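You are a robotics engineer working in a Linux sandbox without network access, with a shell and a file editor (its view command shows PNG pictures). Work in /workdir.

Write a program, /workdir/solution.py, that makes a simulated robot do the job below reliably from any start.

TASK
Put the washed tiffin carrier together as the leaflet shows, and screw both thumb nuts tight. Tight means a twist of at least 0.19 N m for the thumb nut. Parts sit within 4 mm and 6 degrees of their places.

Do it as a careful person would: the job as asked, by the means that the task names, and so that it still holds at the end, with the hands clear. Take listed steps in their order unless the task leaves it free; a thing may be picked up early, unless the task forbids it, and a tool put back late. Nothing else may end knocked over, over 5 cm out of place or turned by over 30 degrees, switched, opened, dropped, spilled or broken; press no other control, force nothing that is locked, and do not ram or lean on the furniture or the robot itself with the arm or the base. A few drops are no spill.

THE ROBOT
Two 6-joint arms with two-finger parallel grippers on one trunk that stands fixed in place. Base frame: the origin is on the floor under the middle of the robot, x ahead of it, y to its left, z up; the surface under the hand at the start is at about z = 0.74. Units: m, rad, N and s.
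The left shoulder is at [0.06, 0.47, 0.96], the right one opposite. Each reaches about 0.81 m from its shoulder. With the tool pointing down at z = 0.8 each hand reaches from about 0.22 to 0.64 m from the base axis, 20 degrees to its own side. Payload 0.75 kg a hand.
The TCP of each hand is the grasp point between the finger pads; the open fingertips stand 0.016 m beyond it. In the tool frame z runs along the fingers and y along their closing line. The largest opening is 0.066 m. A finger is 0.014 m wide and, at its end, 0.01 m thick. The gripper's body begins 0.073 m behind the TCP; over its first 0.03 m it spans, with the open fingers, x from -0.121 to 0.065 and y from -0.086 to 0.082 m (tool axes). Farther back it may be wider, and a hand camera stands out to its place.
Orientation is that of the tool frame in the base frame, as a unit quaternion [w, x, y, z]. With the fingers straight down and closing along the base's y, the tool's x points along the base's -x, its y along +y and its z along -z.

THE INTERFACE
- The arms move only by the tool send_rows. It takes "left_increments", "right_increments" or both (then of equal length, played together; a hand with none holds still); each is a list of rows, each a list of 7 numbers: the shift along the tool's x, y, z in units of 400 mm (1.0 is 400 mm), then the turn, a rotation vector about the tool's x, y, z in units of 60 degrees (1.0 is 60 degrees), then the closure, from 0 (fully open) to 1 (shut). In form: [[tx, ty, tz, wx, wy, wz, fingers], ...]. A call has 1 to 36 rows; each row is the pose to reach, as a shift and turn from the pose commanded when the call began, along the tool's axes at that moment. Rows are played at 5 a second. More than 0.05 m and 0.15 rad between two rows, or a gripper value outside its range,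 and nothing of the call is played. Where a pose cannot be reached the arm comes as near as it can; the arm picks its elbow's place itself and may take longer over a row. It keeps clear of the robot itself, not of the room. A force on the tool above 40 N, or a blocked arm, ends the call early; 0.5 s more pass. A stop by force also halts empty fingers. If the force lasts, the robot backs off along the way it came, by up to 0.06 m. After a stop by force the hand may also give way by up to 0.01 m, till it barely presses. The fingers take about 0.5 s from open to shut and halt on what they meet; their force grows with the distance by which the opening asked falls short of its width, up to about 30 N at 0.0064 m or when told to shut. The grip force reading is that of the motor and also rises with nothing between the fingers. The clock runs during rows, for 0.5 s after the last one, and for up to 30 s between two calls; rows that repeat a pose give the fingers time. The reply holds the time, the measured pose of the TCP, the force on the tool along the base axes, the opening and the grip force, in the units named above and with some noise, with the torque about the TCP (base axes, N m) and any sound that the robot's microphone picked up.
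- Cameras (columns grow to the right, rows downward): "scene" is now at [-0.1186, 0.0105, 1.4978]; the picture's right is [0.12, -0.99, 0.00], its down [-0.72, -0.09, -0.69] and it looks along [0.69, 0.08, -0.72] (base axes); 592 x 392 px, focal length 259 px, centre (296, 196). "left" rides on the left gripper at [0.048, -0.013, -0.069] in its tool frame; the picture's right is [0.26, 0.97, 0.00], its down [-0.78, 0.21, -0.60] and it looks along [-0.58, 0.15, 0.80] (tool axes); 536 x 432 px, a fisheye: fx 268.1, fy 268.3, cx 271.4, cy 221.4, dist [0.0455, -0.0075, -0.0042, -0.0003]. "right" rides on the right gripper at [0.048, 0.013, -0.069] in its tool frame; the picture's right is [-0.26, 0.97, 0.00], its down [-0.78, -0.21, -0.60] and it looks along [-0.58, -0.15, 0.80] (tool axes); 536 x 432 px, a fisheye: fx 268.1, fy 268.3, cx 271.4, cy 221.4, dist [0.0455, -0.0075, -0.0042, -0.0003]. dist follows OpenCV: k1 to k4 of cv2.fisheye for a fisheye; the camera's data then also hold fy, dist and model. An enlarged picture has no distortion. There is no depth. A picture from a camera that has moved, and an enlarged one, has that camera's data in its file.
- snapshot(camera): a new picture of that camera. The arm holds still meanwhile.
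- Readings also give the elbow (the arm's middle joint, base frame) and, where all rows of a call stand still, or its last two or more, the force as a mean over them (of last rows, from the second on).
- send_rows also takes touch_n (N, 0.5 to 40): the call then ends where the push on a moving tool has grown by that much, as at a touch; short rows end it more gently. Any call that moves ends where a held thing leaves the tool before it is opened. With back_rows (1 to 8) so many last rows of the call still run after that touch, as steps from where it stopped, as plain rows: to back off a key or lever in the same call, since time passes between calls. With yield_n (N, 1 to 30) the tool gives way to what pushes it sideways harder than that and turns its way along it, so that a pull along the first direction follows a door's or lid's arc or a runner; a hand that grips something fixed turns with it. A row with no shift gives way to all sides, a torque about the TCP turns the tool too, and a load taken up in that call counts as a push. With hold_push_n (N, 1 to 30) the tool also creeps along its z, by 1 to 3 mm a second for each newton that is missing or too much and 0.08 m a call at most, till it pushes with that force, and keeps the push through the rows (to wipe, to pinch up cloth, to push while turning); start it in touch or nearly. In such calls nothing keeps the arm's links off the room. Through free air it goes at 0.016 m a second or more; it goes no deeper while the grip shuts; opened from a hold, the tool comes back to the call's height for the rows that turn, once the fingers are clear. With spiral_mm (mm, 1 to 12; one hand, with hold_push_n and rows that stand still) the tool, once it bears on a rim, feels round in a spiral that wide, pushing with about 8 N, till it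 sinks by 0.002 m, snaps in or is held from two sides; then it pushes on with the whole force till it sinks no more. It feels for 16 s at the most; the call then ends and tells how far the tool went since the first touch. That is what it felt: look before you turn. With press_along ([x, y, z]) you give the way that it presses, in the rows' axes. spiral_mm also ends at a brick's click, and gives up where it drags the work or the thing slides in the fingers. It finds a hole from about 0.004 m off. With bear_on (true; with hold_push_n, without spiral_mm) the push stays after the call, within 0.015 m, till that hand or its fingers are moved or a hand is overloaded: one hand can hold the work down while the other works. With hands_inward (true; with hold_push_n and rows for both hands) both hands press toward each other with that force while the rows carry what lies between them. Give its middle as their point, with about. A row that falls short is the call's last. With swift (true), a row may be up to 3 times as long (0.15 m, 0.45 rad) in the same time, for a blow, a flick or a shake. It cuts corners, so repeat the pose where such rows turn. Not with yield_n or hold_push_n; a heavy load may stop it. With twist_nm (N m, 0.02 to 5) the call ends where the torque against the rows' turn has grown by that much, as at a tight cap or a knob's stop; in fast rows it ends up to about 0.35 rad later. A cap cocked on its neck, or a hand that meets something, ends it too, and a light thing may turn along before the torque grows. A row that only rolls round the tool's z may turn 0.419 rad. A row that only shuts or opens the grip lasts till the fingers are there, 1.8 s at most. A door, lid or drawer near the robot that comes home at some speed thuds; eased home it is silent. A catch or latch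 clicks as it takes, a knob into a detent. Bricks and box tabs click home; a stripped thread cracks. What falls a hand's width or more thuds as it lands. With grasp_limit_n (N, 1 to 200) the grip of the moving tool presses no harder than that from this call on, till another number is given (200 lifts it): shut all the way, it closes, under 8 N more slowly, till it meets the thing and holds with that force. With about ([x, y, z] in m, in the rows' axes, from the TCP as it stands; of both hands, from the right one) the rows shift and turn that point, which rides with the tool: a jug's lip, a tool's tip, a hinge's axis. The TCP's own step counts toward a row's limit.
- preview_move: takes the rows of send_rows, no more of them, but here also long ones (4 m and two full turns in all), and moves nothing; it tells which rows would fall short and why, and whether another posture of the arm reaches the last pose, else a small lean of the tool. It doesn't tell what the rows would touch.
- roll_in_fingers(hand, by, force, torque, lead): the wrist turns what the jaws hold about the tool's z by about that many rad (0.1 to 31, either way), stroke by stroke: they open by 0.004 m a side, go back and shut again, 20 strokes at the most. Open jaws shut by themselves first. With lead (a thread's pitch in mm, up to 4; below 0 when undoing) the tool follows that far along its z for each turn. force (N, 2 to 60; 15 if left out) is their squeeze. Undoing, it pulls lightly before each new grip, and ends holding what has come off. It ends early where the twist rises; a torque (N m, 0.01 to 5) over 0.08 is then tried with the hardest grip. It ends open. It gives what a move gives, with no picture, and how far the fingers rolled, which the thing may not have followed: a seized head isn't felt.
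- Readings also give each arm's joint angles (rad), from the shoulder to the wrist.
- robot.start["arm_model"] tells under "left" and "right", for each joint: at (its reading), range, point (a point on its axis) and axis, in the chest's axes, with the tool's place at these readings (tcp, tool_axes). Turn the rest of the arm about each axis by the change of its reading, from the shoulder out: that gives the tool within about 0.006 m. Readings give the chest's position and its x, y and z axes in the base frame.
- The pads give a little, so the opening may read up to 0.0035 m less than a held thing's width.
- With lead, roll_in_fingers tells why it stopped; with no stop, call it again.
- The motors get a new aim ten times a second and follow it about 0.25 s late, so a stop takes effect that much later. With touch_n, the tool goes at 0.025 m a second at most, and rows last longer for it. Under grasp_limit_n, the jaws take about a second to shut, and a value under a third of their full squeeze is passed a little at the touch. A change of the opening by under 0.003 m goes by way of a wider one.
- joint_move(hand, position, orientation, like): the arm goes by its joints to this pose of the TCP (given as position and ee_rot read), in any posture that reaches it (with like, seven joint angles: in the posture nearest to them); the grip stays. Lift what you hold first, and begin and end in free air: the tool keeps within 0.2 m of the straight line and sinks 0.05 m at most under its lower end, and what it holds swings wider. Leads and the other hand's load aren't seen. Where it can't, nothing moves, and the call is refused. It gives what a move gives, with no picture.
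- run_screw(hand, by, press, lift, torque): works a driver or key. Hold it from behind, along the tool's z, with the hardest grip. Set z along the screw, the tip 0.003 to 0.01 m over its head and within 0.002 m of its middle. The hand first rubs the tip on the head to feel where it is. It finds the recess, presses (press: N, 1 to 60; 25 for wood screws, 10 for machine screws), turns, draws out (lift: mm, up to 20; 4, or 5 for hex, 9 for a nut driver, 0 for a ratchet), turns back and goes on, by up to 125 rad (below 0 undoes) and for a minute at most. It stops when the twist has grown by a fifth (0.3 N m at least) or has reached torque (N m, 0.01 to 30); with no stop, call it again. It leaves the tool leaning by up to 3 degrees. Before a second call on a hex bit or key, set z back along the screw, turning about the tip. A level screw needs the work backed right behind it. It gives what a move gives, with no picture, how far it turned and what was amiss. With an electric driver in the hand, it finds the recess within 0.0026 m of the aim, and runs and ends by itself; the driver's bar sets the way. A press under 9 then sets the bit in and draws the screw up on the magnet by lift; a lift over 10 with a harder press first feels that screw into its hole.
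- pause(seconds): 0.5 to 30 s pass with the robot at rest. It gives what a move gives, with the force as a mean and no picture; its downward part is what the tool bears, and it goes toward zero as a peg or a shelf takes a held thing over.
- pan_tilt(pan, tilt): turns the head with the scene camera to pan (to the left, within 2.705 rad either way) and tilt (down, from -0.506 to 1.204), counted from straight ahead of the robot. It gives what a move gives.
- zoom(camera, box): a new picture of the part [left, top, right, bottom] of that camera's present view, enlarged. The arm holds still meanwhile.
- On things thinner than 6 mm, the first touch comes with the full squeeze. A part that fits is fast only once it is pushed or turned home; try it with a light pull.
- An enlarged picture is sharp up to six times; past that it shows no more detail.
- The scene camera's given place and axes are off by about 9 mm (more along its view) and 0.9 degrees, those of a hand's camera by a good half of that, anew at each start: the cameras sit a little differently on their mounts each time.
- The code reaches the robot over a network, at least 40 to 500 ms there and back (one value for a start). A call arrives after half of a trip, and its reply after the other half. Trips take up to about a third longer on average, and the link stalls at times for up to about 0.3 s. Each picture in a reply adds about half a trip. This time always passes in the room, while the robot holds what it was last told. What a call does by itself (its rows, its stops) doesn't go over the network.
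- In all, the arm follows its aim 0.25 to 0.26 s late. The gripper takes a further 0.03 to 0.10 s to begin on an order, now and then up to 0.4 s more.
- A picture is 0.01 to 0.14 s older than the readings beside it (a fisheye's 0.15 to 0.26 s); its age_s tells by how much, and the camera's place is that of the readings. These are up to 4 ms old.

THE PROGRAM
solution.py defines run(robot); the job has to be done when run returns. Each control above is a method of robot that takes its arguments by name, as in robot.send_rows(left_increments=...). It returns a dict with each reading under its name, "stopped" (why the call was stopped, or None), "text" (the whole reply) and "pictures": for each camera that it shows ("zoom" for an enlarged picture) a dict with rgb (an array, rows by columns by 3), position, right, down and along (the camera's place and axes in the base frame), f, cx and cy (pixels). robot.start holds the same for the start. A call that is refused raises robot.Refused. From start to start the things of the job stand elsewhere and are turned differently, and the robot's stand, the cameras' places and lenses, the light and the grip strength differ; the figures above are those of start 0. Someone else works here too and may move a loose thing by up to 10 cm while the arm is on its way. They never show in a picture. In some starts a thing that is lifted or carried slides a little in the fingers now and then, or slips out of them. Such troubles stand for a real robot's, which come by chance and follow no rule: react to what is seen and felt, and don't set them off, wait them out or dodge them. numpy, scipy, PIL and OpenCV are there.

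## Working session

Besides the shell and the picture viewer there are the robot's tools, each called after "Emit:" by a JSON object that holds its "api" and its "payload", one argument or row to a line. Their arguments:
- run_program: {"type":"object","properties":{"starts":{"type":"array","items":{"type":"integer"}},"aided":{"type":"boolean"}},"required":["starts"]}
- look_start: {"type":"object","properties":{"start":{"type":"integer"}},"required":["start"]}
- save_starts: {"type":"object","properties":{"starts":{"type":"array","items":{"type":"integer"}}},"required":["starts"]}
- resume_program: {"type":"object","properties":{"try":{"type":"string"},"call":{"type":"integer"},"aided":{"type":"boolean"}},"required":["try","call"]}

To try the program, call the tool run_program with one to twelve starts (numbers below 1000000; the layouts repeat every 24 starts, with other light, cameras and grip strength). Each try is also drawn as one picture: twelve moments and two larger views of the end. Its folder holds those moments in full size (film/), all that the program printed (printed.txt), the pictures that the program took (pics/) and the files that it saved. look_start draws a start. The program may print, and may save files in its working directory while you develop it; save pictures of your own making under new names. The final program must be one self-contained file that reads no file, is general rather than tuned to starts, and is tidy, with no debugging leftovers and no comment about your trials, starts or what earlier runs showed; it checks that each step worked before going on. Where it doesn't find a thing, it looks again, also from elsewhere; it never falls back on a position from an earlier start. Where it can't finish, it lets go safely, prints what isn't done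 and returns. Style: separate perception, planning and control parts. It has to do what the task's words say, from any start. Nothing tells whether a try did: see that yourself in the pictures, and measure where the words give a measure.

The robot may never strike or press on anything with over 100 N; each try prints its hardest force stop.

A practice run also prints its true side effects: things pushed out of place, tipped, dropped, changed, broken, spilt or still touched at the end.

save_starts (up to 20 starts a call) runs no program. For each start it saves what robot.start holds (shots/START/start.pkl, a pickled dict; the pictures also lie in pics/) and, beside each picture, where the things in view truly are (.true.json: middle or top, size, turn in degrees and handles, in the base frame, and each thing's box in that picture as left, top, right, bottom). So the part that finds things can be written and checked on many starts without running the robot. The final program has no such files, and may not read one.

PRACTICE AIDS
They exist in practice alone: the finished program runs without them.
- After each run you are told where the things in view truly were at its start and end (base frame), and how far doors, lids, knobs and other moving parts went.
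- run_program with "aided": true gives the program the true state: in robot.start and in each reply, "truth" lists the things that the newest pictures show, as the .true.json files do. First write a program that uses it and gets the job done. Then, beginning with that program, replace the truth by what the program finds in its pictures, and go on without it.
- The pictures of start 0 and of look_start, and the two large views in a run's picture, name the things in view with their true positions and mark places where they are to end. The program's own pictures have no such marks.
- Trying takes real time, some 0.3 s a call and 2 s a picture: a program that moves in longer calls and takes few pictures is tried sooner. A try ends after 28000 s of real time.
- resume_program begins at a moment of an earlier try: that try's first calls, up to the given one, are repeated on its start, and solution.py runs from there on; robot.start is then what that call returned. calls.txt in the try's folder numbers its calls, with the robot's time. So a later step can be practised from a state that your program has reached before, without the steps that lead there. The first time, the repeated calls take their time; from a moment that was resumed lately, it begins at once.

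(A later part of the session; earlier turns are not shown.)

View /workdir/tmp/all0.png

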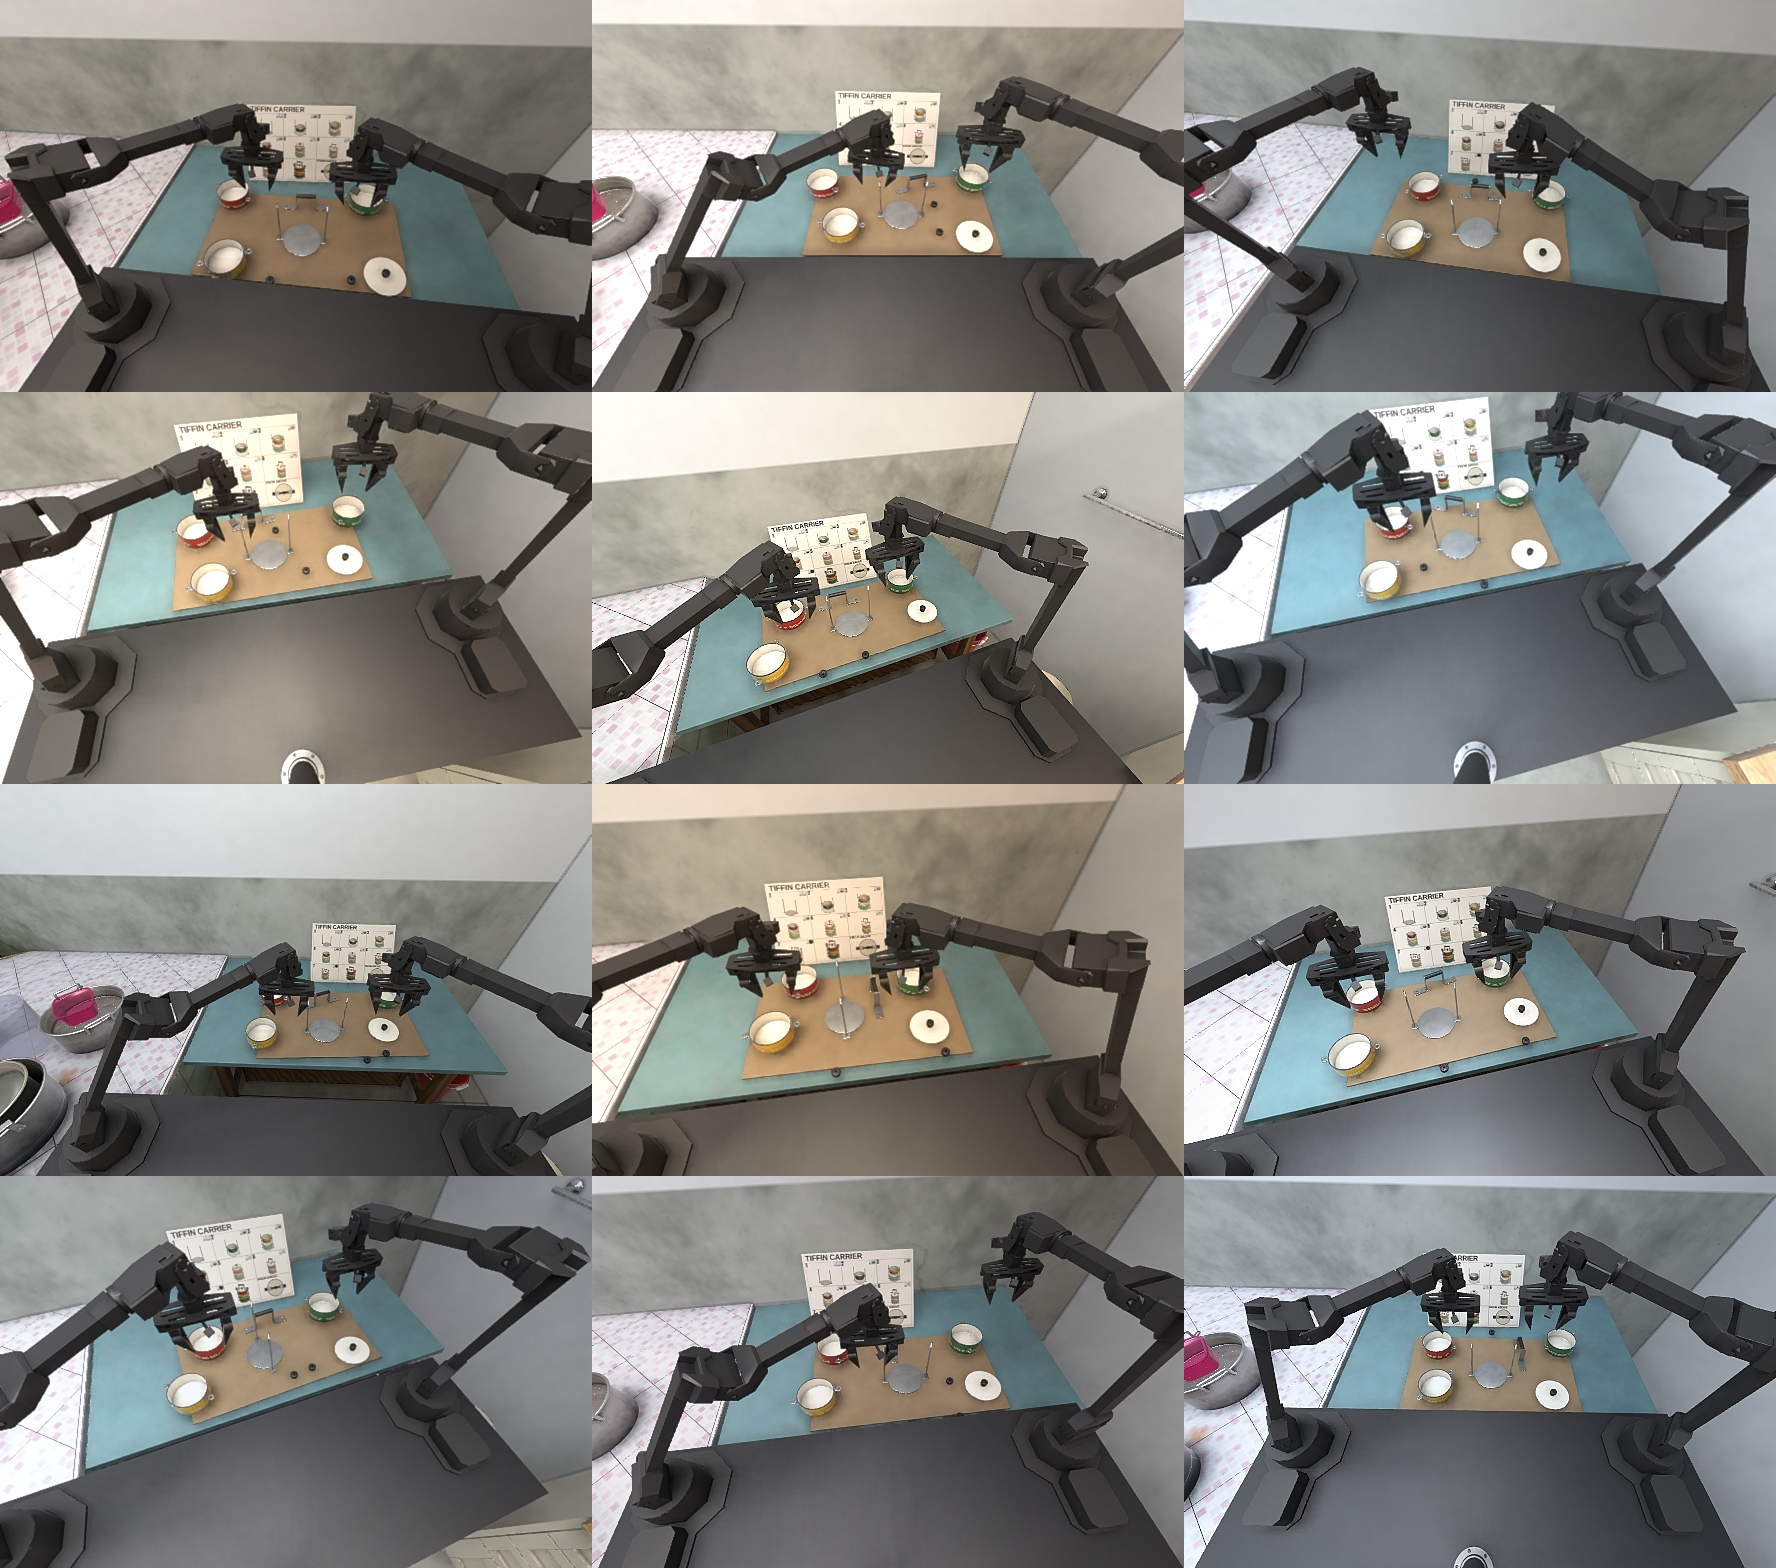

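View /workdir/tmp/all1.png

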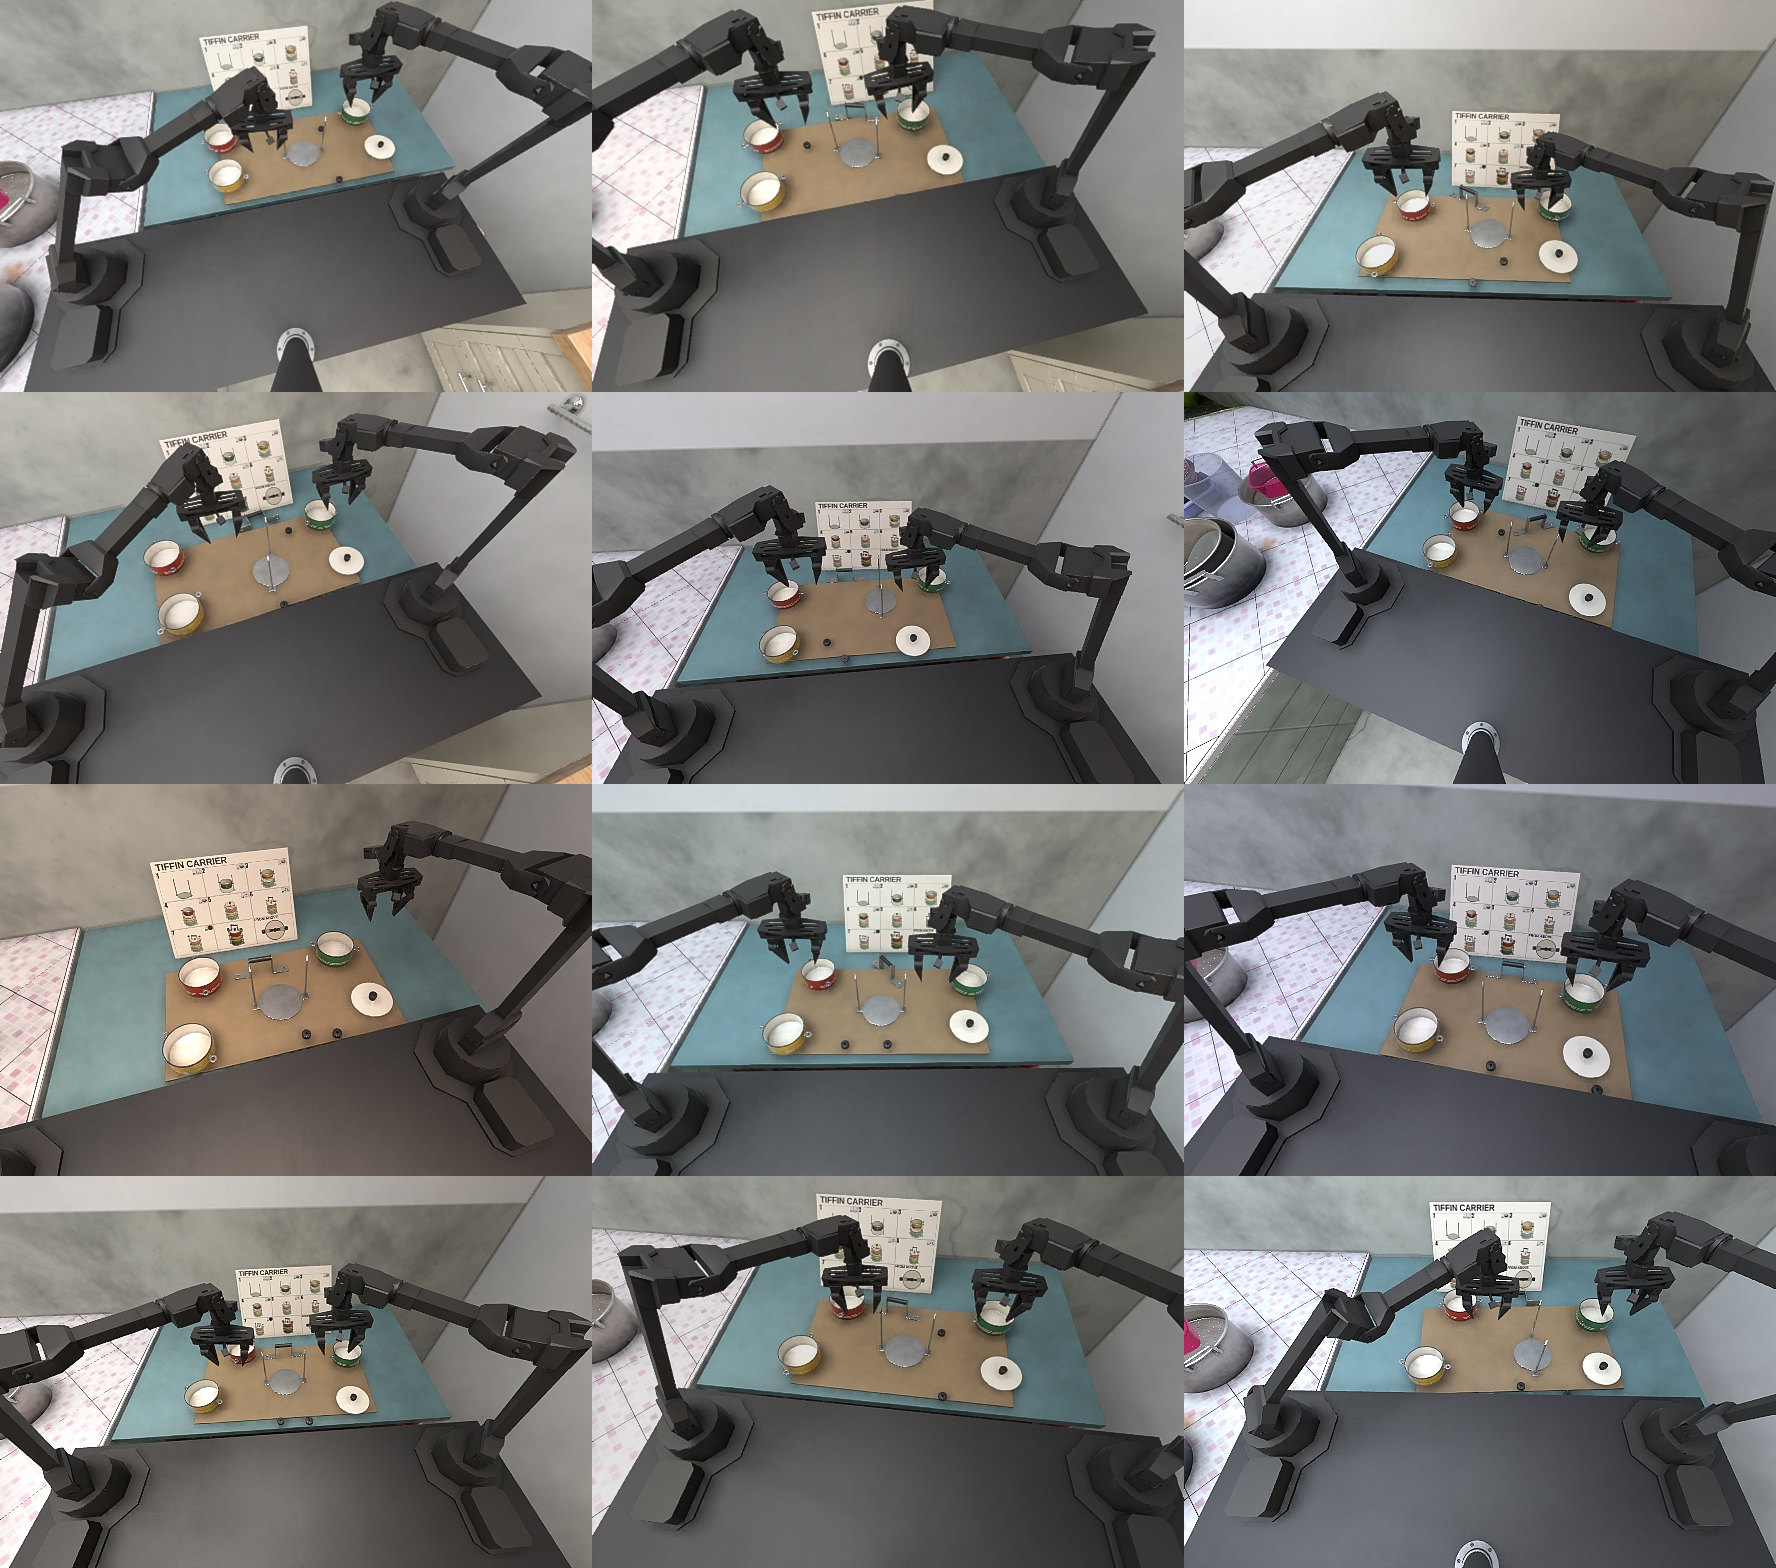

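```bash
cd /workdir && cat > solution.py <<'EOF'
import numpy as np
def run(robot):
    print(robot.start['truth'])
    import inspect
    print([m for m in dir(robot) if not m.startswith('_')])
    # leaflet
    r=robot.zoom(camera='scene', box=[145,55,305,180])
    print(r['text']); print({k:v for k,v in r['pictures']['zoom'].items() if k!='rgb'}, r['pictures']['zoom']['rgb'].shape)
    for b in ([150,70,250,136],[200,65,300,131],[155,115,255,181],[205,110,305,176]):
        robot.zoom(camera='scene', box=b)
    for b in ([230,160,330,240],[150,225,250,291],[160,160,260,226],[290,135,390,201],[300,190,400,260]):
        robot.zoom(camera='scene', box=b)
    r=robot.snapshot(camera='right')
    print(r['text'])
    r=robot.zoom(camera='right', box=[150,0,400,200])
    print({k:v for k,v in r['pictures']['zoom'].items() if k!='rgb'}, r['pictures']['zoom']['rgb'].shape)
EOF
```

```text
(no output)
```

Emit:
{"api": "run_program", "payload": {
  "starts": [18],
  "aided": true
}}

```text
start 18: the program ran to its end; ended at 7 s after 12 calls; force stops 0; side effects: none; picture: runs/004_start18/film.png
truly, at the start (base frame, m): carrier frame middle [0.382, -0.12, 0.841], turned -91.0 degrees; food tin middle [0.52, -0.337, 0.777], turned 66.0 degrees; food tin middle [0.284, 0.14, 0.777], turned -132.0 degrees; food tin middle [0.516, 0.094, 0.777], turned -173.0 degrees; tin lid middle [0.315, -0.38, 0.766], turned -87.0 degrees; carrying handle middle [0.51, -0.088, 0.786], turned -93.0 degrees; thumb nut middle [0.234, -0.239, 0.758], turned -109.0 degrees; thumb nut middle [0.253, -0.158, 0.758], turned -124.0 degrees; steamer pot middle [0.322, 0.884, 0.827], turned -123.0 degrees; brown draining board middle [0.402, -0.12, 0.745], turned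 -91.0 degrees
truly, at the end (base frame, m): carrier frame middle [0.382, -0.12, 0.841], turned -91.0 degrees; food tin middle [0.52, -0.337, 0.777], turned 66.0 degrees; food tin middle [0.284, 0.14, 0.777], turned -132.0 degrees; food tin middle [0.516, 0.094, 0.777], turned -173.0 degrees; tin lid middle [0.315, -0.38, 0.766], turned -87.0 degrees; carrying handle middle [0.51, -0.088, 0.786], turned -93.0 degrees; thumb nut middle [0.234, -0.239, 0.758], turned -109.0 degrees; thumb nut middle [0.253, -0.158, 0.758], turned -124.0 degrees; steamer pot middle [0.322, 0.884, 0.827], turned -123.0 degrees; brown draining board middle [0.402, -0.12, 0.745], turned -91.0 degrees
[{'name': 'carrier frame', 'centre': [0.382, -0.12, 0.841], 'size': [0.168, 0.128, 0.181], 'yaw': -91.0, 'tilt': 0, 'foot_top_z': [0.75, 0.931]}, {'name': 'food tin', 'centre': [0.52, -0.337, 0.777], 'size': [0.166, 0.121, 0.055], 'yaw': 66.0, 'tilt': 0, 'foot_top_z': [0.75, 0.805]}, {'name': 'food tin', 'centre': [0.284, 0.14, 0.777], 'size': [0.166, 0.121, 0.055], 'yaw': -132.0, 'tilt': 0, 'foot_top_z': [0.75, 0.805]}, {'name': 'food tin', 'centre': [0.516, 0.094, 0.777], 'size': [0.166, 0.121, 0.055], 'yaw': -173.0, 'tilt': 0, 'foot_top_z': [0.75, 0.805]}, {'name': 'tin lid', 'centre': [0.315, -0.38, 0.766], 'size': [0.122, 0.122, 0.032], 'yaw': -87.0, 'tilt': 0, 'foot_top_z': [0.75, 0.782]}, {'name': 'carrying handle', 'centre': [0.51, -0.088, 0.786], 'size': [0.172, 0.026, 0.072], 'yaw': -93.0, 'tilt': 0, 'foot_top_z': [0.75, 0.822]}, {'name': 'thumb nut', 'centre': [0.234, -0.239, 0.758], 'size': [0.026, 0.026, 0.017], 'yaw': -109.0, 'tilt': 0, 'foot_top_z': [0.75, 0.767]}, {'name': 'thumb nut', 'centre': [0.253, -0.158, 0.758], 'size': [0.026, 0.026, 0.017], 'yaw': -124.0, 'tilt': 0, 'foot_top_z':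 [0.75, 0.767]}, {'name': 'steamer pot', 'centre': [0.322, 0.884, 0.827], 'size': [0.301, 0.258, 0.153], 'yaw': -123.0, 'tilt': 0, 'foot_top_z': [0.751, 0.904]}, {'name': 'brown draining board', 'centre': [0.402, -0.12, 0.745], 'size': [0.66, 0.36, 0.01], 'yaw': -91.0, 'tilt': 0, 'foot_top_z': [0.74, 0.75]}]
['Refused', 'start']
3.14 times; it has an f, cx and cy of its own
{'position': array([-0.1263, -0.0222,  1.4904]), 'right': array([-0.2651, -0.9642,  0.    ]), 'down': array([-0.7528,  0.207 , -0.6248]), 'along': array([ 0.6025, -0.1656, -0.7808]), 'f': 943.6, 'cx': 518.7, 'cy': 442.2, 'age_s': 0.021} (392, 592, 3)
taken
{'position': array([ 0.3688, -0.3904,  1.066 ]), 'right': array([ 0.253 ,  0.9674, -0.0086]), 'down': array([ 0.788 , -0.2009,  0.582 ]), 'along': array([ 0.5613, -0.154 , -0.8132]), 'f': 414.9, 'cx': 258.5, 'cy': 522.8, 'age_s': 0.242} (536, 536, 3)
```

```bash
cd /workdir && ls -R runs/004_start18 && cat runs/004_start18/calls.txt && python3 -c "
import cv2,glob,numpy as np
fs=sorted(glob.glob('runs/004_start18/pics/*zoom*.png'))
print(fs)
ims=[cv2.resize(cv2.imread(f),(592,392)) for f in fs]
cv2.imwrite('tmp/a.png',np.vstack([np.hstack(ims[1:3]),np.hstack(ims[3:5])]))
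cv2.imwrite('tmp/b.png',np.vstack([np.hstack(ims[5:8]),np.hstack(ims[8:11])]))
cv2.imwrite('tmp/c.png',cv2.resize(ims[0],None,fx=2,fy=2,interpolation=cv2.INTER_CUBIC))
"
```

```text
runs/004_start18:
calls.txt
film
film.png
pics
printed.txt
solution.py

runs/004_start18/film:
00_0s.png
01_0s.png
02_0s.png
03_6s.png
04_6s.png
05_6s.png
06_6s.png
07_6s.png
08_6s.png
09_7s.png
10_7s.png
11_7s.png

runs/004_start18/pics:
000_left.json
000_left.png
000_right.json
000_right.png
000_scene.json
000_scene.png
001_zoom.json
001_zoom.png
002_zoom.json
002_zoom.png
003_zoom.json
003_zoom.png
004_zoom.json
004_zoom.png
005_zoom.json
005_zoom.png
006_zoom.json
006_zoom.png
007_zoom.json
007_zoom.png
008_zoom.json
008_zoom.png
009_zoom.json
009_zoom.png
011_zoom.json
011_zoom.png
012_right.json
012_right.png
013_zoom.json
013_zoom.png
1 0.3 s zoom
2 0.9 s zoom
3 1.5 s zoom
4 2.1 s zoom
5 2.7 s zoom
6 3.4 s zoom
7 4.0 s zoom
8 4.6 s zoom
9 5.2 s zoom
10 5.8 s zoom
11 6.4 s snapshot
12 7.0 s zoom
['runs/004_start18/pics/001_zoom.png', 'runs/004_start18/pics/002_zoom.png', 'runs/004_start18/pics/003_zoom.png', 'runs/004_start18/pics/004_zoom.png', 'runs/004_start18/pics/005_zoom.png', 'runs/004_start18/pics/006_zoom.png', 'runs/004_start18/pics/007_zoom.png', 'runs/004_start18/pics/008_zoom.png', 'runs/004_start18/pics/009_zoom.png', 'runs/004_start18/pics/011_zoom.png', 'runs/004_start18/pics/013_zoom.png']
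```

View /workdir/tmp/a.png

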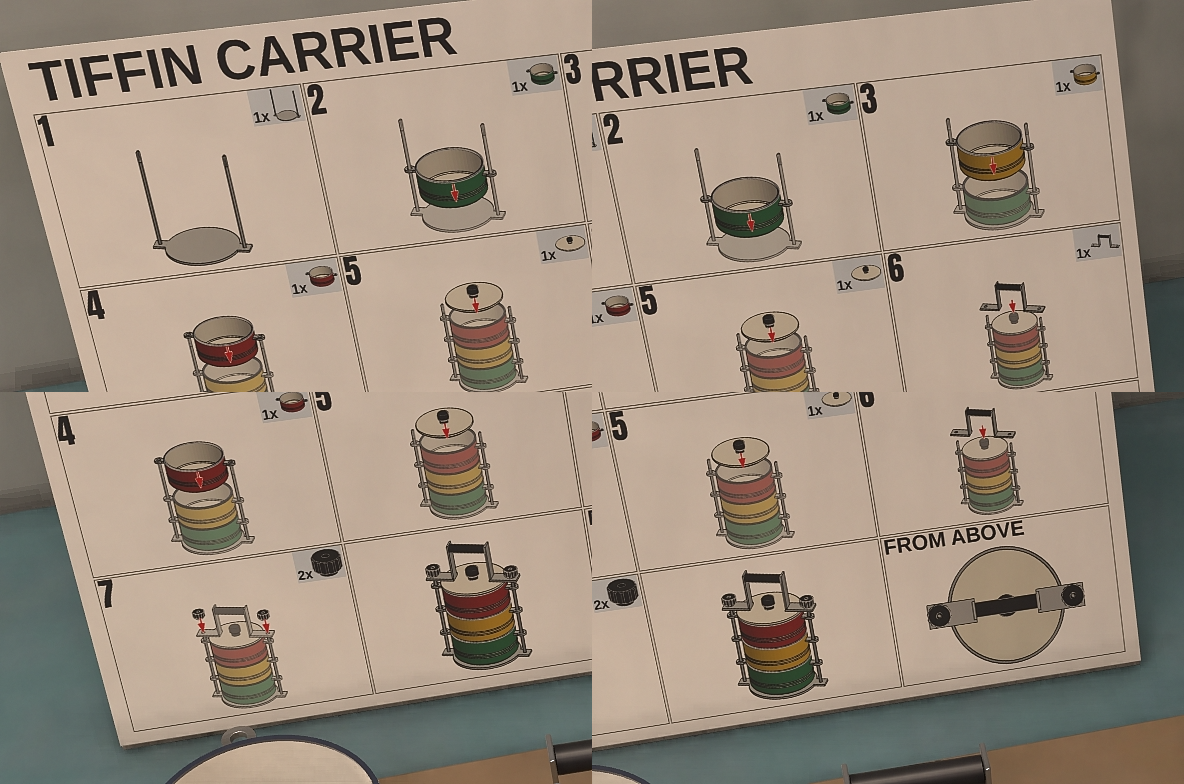

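View /workdir/tmp/b.png

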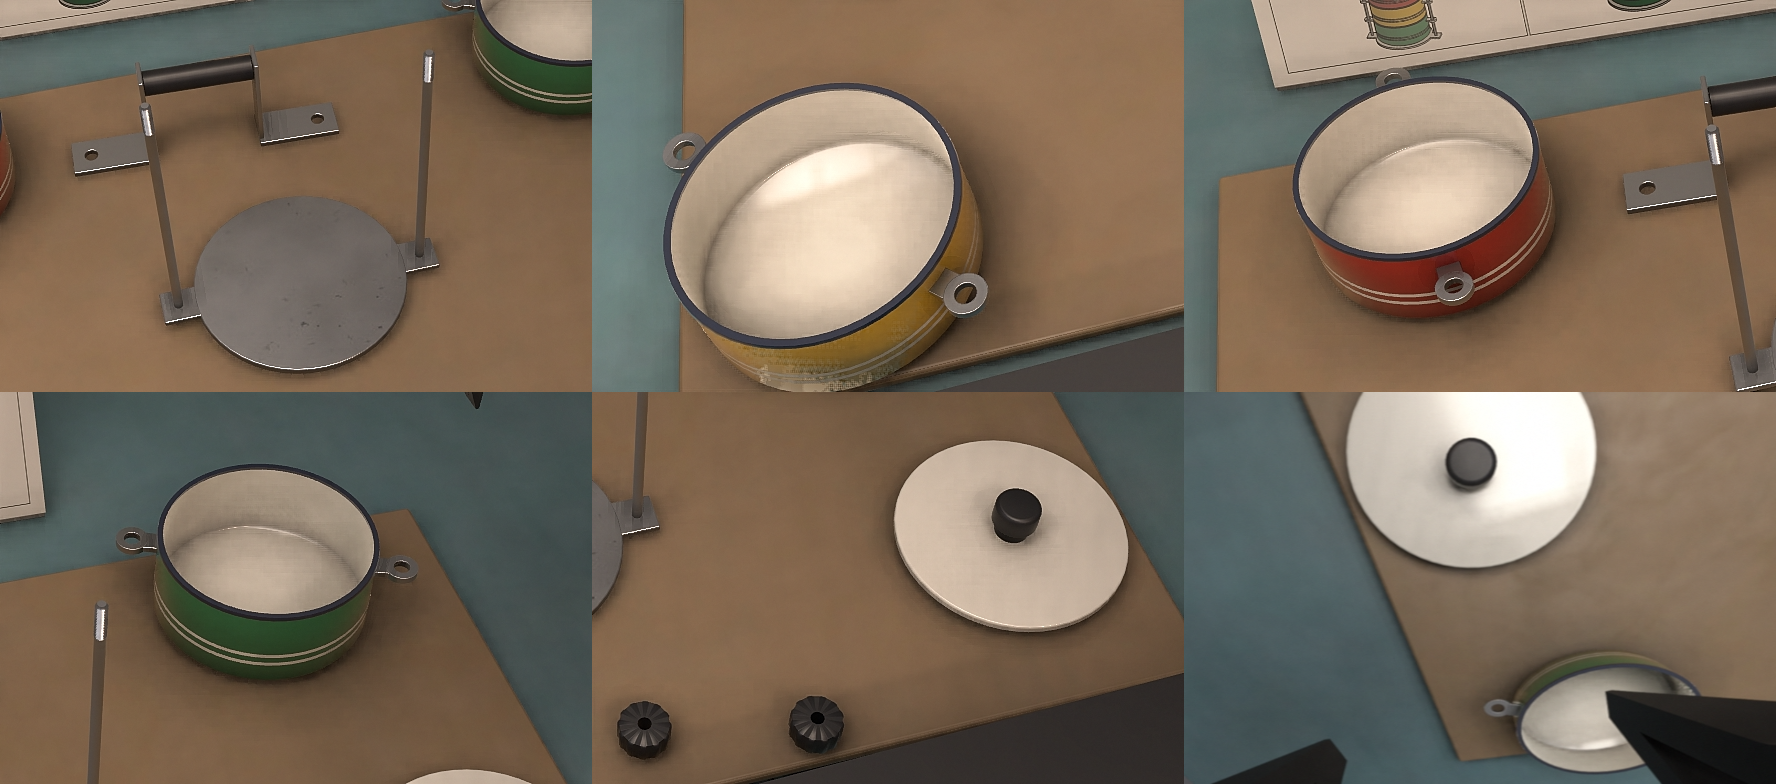

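View /workdir/tmp/c.png

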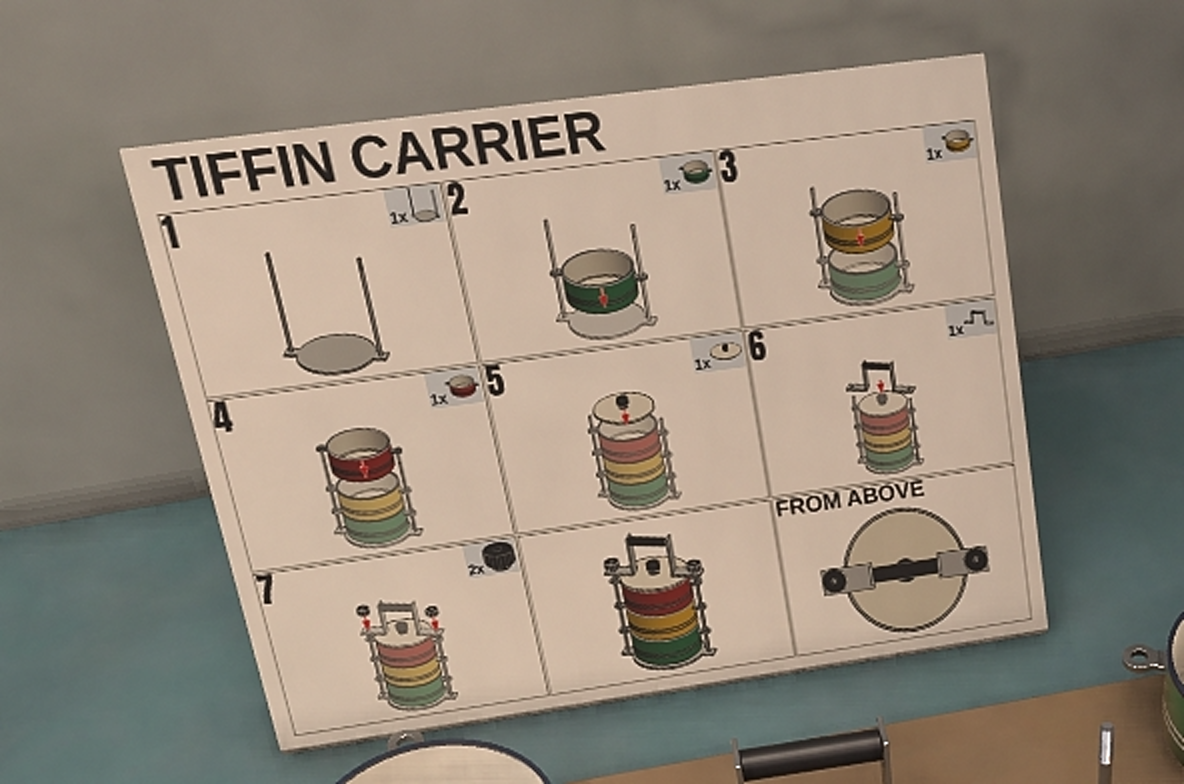

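View /workdir/runs/004_start18/film.png

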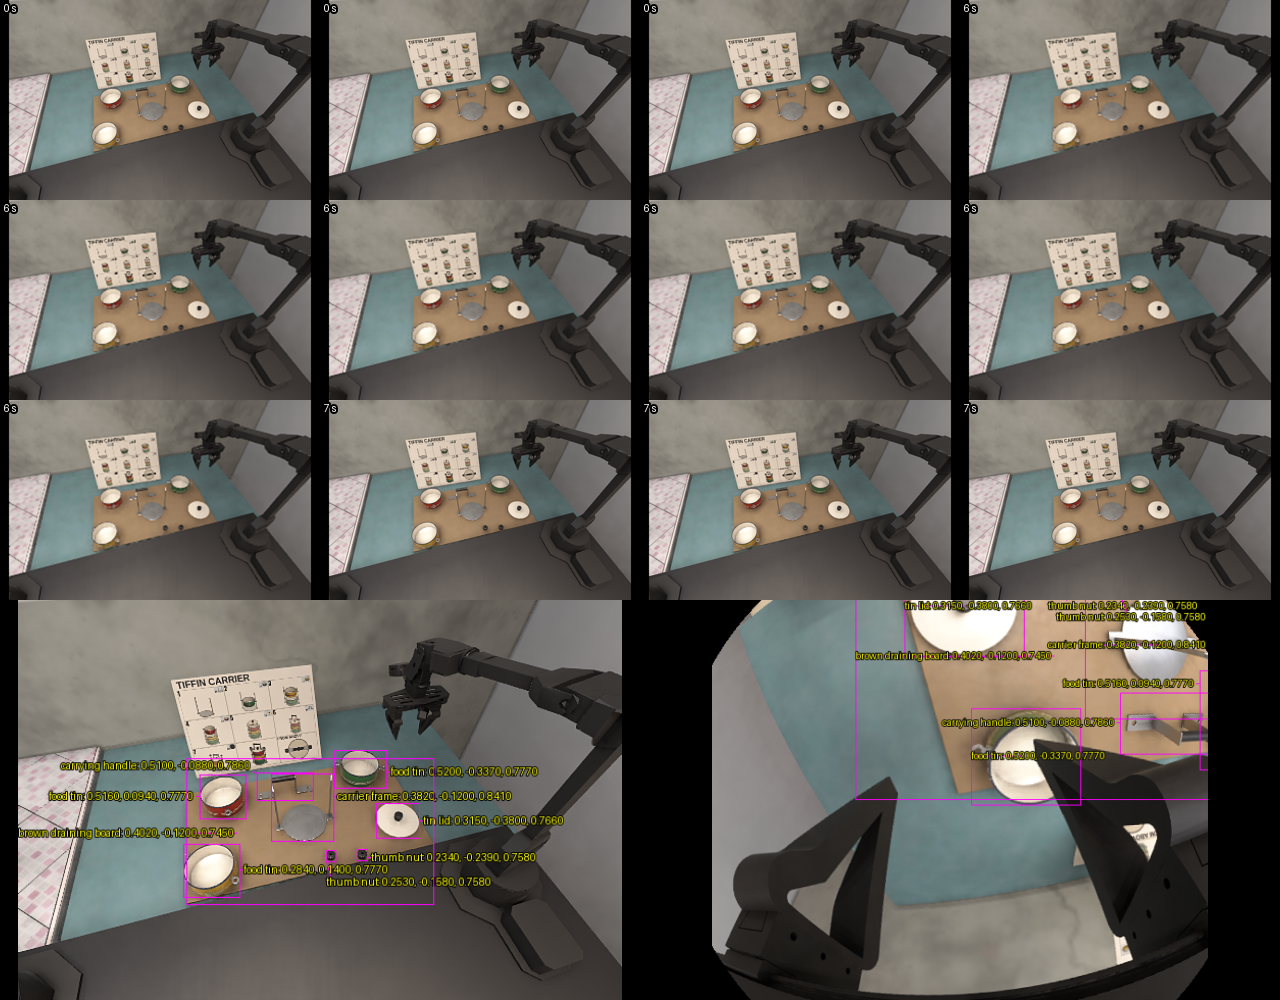

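```bash
cd /workdir && mkdir -p dev
cat > dev/base.py <<'EOF'
import numpy as np, time, pickle
from scipy.spatial.transform import Rotation as Rot
def q2R(q): return Rot.from_quat([q[1],q[2],q[3],q[0]]).as_matrix()
def R2q(R):
    q=Rot.from_matrix(R).as_quat(); return [float(q[3]),float(q[0]),float(q[1]),float(q[2])]
def rv(v): return Rot.from_rotvec(v).as_matrix()
def logR(R): return Rot.from_matrix(R).as_rotvec()
DOWN=np.diag([-1.,1,-1])
def Rz(a): return rv([0,0,a])
class B:
    def __init__(s,robot):
        s.r=robot; s.last=dict(robot.start); s.g={'left':0.,'right':0.}; s.log=[]
        s.cmd={h:s.pose(h) for h in s.g}
    def upd(s,r):
        s.last.update(r); return r
    def pose(s,h): return np.array(s.last[h+'_position']), q2R(s.last[h+'_ee_rot'])
    def rel(s,h,dp,dR=np.eye(3),g=None,step=0.03,astep=0.12,hold=0,**kw):
        p,R=s.cmd[h]
        t=R.T@np.array(dp,float); w=R.T@logR(dR)
        n=int(max(1,np.ceil(np.linalg.norm(t)/step),np.ceil(np.linalg.norm(w)/astep)))
        if g is not None: s.g[h]=g
        if n+hold>36:
            s.rel(h,np.array(dp)/2,rv(logR(dR)/2),g,step,astep,0,**kw); return s.rel(h,np.array(dp)/2,rv(logR(dR)/2),g,step,astep,hold,**kw)
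        rows=[list(t*min(1,(i+1)/n)/0.4)+list(w*min(1,(i+1)/n)/(np.pi/3))+[s.g[h]] for i in range(n+hold)]
        rows=[[float(x) for x in r] for r in rows]
        t0=time.time()
        r=s.upd(s.r.send_rows(**{h+'_increments':rows},**kw))
        s.cmd[h]=(p+dp,dR@R)
        s.dt=time.time()-t0
        return r
    def to(s,h,p,R=None,**kw):
        p0,R0=s.cmd[h]
        return s.rel(h,np.array(p)-p0,np.eye(3) if R is None else R@R0.T,**kw)
    def err(s,h):
        p,R=s.pose(h); pc,Rc=s.cmd[h]
        return np.round((p-pc)*1000,1), np.round(np.degrees(logR(R@Rc.T)),2)
    def zoom_at(s,cam,pic,P,half):
        d=np.array(P)-pic['position']; x,y,z=d@pic['right'],d@pic['down'],d@pic['along']
        if pic.get('model')=='fisheye':
            r=np.hypot(x,y); th=np.arctan2(r,z); k=pic['dist']; td=th*(1+k[0]*th**2+k[1]*th**4+k[2]*th**6+k[3]*th**8)
            u=pic['cx']+pic['f']*td*x/r; v=pic['cy']+pic['fy']*td*y/r
        else: u=pic['cx']+pic['f']*x/z; v=pic['cy']+pic['f']*y/z
        H,W=pic['rgb'].shape[:2]
        hx,hy=half if hasattr(half,'__len__') else (half,half)
        u=np.clip(u,hx,W-hx); v=np.clip(v,hy,H-hy)
        return s.r.zoom(camera=cam,box=[float(u-hx),float(v-hy),float(u+hx),float(v+hy)])['pictures']['zoom']
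EOF
cat > solution.py <<'EOF'
import sys,os; sys.path.insert(0,'/workdir/dev')
print(os.getcwd(), os.listdir('.'))
from base import *
def run(robot):
    b=B(robot)
    r=b.to('right',[0.33,-0.2,1.0],DOWN)
    print(r['text'], list(r['pictures']), b.dt, b.err('right'))
    sc=robot.start['pictures']['scene']
    b.zoom_at('scene',sc,[0.33,-0.2,1.1],(90,70))
    r=b.to('right',[0.33,-0.2,1.0],Rz(np.pi/2)@DOWN)
    print(b.dt, b.err('right'), r['right_joint angles'])
    b.zoom_at('scene',sc,[0.33,-0.2,1.1],(90,70))
    r=b.to('right',[0.33,-0.2,1.0],Rz(np.pi)@DOWN@rv([0,0,0.01]))
    print(b.dt, b.err('right'), r['right_joint angles'])
    b.zoom_at('scene',sc,[0.33,-0.2,1.1],(90,70))
    r=b.to('right',[0.33,-0.2,1.0],Rz(np.pi/2)@DOWN)
    for ax in range(3):
        for d in (1,1,1,1,1,1,-1,-1,-1,-1,-1,-1,-1,-1,-1,-1,-1,-1,1,1,1,1,1,1):
            v=np.zeros(3); v[ax]=d*0.002
            r=b.rel('right',v)
            print(ax,d,round(b.dt,2),r['time_s'],np.round(b.cmd['right'][0],4),r['right_position'],*b.err('right'),r['right_force'])
EOF
```

```text
(no output)
```

Emit:
{"api": "run_program", "payload": {
  "starts": [18],
  "aided": true
}}

```text
start 18: the program ran to its end; ended at 96 s after 79 calls; force stops 0; side effects: none; picture: runs/005_start18/film.png
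truly, at the start (base frame, m): carrier frame middle [0.382, -0.12, 0.841], turned -91.0 degrees; food tin middle [0.52, -0.337, 0.777], turned 66.0 degrees; food tin middle [0.284, 0.14, 0.777], turned -132.0 degrees; food tin middle [0.516, 0.094, 0.777], turned -173.0 degrees; tin lid middle [0.315, -0.38, 0.766], turned -87.0 degrees; carrying handle middle [0.51, -0.088, 0.786], turned -93.0 degrees; thumb nut middle [0.234, -0.239, 0.758], turned -109.0 degrees; thumb nut middle [0.253, -0.158, 0.758], turned -124.0 degrees; steamer pot middle [0.322, 0.884, 0.827], turned -123.0 degrees; brown draining board middle [0.402, -0.12, 0.745], turned -91.0 degrees
truly, at the end (base frame, m): carrier frame middle [0.382, -0.12, 0.841], turned -91.0 degrees; food tin middle [0.52, -0.337, 0.777], turned 66.0 degrees; food tin middle [0.284, 0.14, 0.777], turned -132.0 degrees; food tin middle [0.516, 0.094, 0.777], turned -173.0 degrees; tin lid middle [0.315, -0.38, 0.766], turned -87.0 degrees; carrying handle middle [0.51, -0.088, 0.786], turned -93.0 degrees; thumb nut middle [0.234, -0.239, 0.758], turned -109.0 degrees; thumb nut middle [0.253, -0.158, 0.758], turned -124.0 degrees; brown draining board middle [0.402, -0.12, 0.745], turned -91.0 degrees; steamer pot middle [0.322, 0.884, 0.827], turned -123.0 degrees
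-3.5 -2.7] [-0.89  0.08  0.32] [-3.5, -4.0, -2.2]
2 1 1.12 73.8 [ 0.33  -0.2    1.008] [0.329, -0.2037, 1.0043] [-1.  -3.7 -3.7] [-0.89  0.24  0.32] [-1.3, -3.5, -1.8]
2 1 1.2 74.9 [ 0.33 -0.2   1.01] [0.3293, -0.2035, 1.0052] [-0.7 -3.5 -4.8] [-0.89  0.24  0.32] [-4.0, -3.2, -1.5]
2 1 0.93 76.0 [ 0.33  -0.2    1.012] [0.3293, -0.2033, 1.0072] [-0.7 -3.3 -4.8] [-0.97  0.16  0.32] [-3.3, -3.4, -2.0]
2 -1 0.9 77.1 [ 0.33 -0.2   1.01] [0.3294, -0.2031, 1.0075] [-0.6 -3.1 -2.5] [-0.89  0.24  0.32] [-2.6, -3.9, -1.1]
2 -1 1.17 78.2 [ 0.33  -0.2    1.008] [0.3302, -0.2024, 1.0076] [ 0.2 -2.4 -0.4] [-0.73 -0.08  0.32] [-0.5, -0.5, -0.8]
2 -1 0.92 79.4 [ 0.33  -0.2    1.006] [0.331, -0.2016, 1.0076] [ 1.  -1.6  1.6] [-0.49 -0.32  0.32] [1.4, -0.6, 1.2]
2 -1 0.75 80.5 [ 0.33  -0.2    1.004] [0.3313, -0.2009, 1.0055] [ 1.3 -0.9  1.5] [-0.24 -0.41  0.32] [1.7, 0.6, 1.2]
2 -1 0.99 81.6 [ 0.33  -0.2    1.002] [0.3315, -0.2007, 1.005] [ 1.5 -0.7  3. ] [-0.16 -0.49  0.32] [2.3, 0.6, 2.5]
2 -1 0.86 82.8 [ 0.33 -0.2   1.  ] [0.3316, -0.2007, 1.0035] [ 1.6 -0.7  3.5] [-0.16 -0.65  0.32] [0.7, 0.2, 2.1]
2 -1 1.24 83.9 [ 0.33  -0.2    0.998] [0.3318, -0.2003, 1.0021] [ 1.8 -0.3  4.1] [-0.08 -0.57  0.32] [-0.3, 1.2, 2.4]
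2 -1 0.96 85.0 [ 0.33  -0.2    0.996] [0.3317, -0.2002, 0.9996] [ 1.7 -0.2  3.6] [-0.08 -0.57  0.32] [1.5, 0.4, 1.9]
2 -1 0.84 86.1 [ 0.33  -0.2    0.994] [0.3318, -0.2003, 0.9974] [ 1.8 -0.3  3.4] [-0.16 -0.65  0.32] [1.0, -0.2, 3.1]
2 -1 0.88 87.2 [ 0.33  -0.2    0.992] [0.3321, -0.2003, 0.9959] [ 2.1 -0.3  3.9] [-0.08 -0.57  0.32] [0.0, 0.5, 2.5]
2 -1 0.82 88.4 [ 0.33 -0.2   0.99] [0.3323, -0.1999, 0.9935] [2.3 0.1 3.5] [-0.08 -0.57  0.32] [0.4, -0.2, 2.7]
2 -1 1.48 89.5 [ 0.33  -0.2    0.988] [0.3322, -0.2001, 0.9912] [ 2.2 -0.1  3.2] [-0.08 -0.57  0.32] [-0.1, 1.2, 1.8]
2 1 0.9 90.6 [ 0.33 -0.2   0.99] [0.332, -0.2002, 0.991] [ 2.  -0.2  1. ] [-0.16 -0.49  0.32] [0.1, -0.6, 1.1]
2 1 0.88 91.7 [ 0.33  -0.2    0.992] [0.331, -0.2009, 0.9912] [ 1.  -0.9 -0.8] [-0.41 -0.24  0.32] [-0.8, -1.5, 0.0]
2 1 0.98 92.8 [ 0.33  -0.2    0.994] [0.33, -0.2019, 0.991] [ 0.  -1.9 -3. ] [-0.65  0.    0.32] [-1.8, -2.6, -1.5]
2 1 0.85 94.0 [ 0.33  -0.2    0.996] [0.3293, -0.2027, 0.9921] [-0.7 -2.7 -3.9] [-0.97  0.32  0.32] [-2.3, -2.3, -2.3]
2 1 1.31 95.1 [ 0.33  -0.2    0.998] [0.3299, -0.2021, 0.9937] [-0.1 -2.1 -4.3] [-0.89  0.24  0.32] [-3.2, -3.0, -1.8]
2 1 0.93 96.2 [ 0.33 -0.2   1.  ] [0.3297, -0.2019, 0.9955] [-0.3 -1.9 -4.5] [-1.05  0.24  0.32] [-2.1, -3.2, -2.4]
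```

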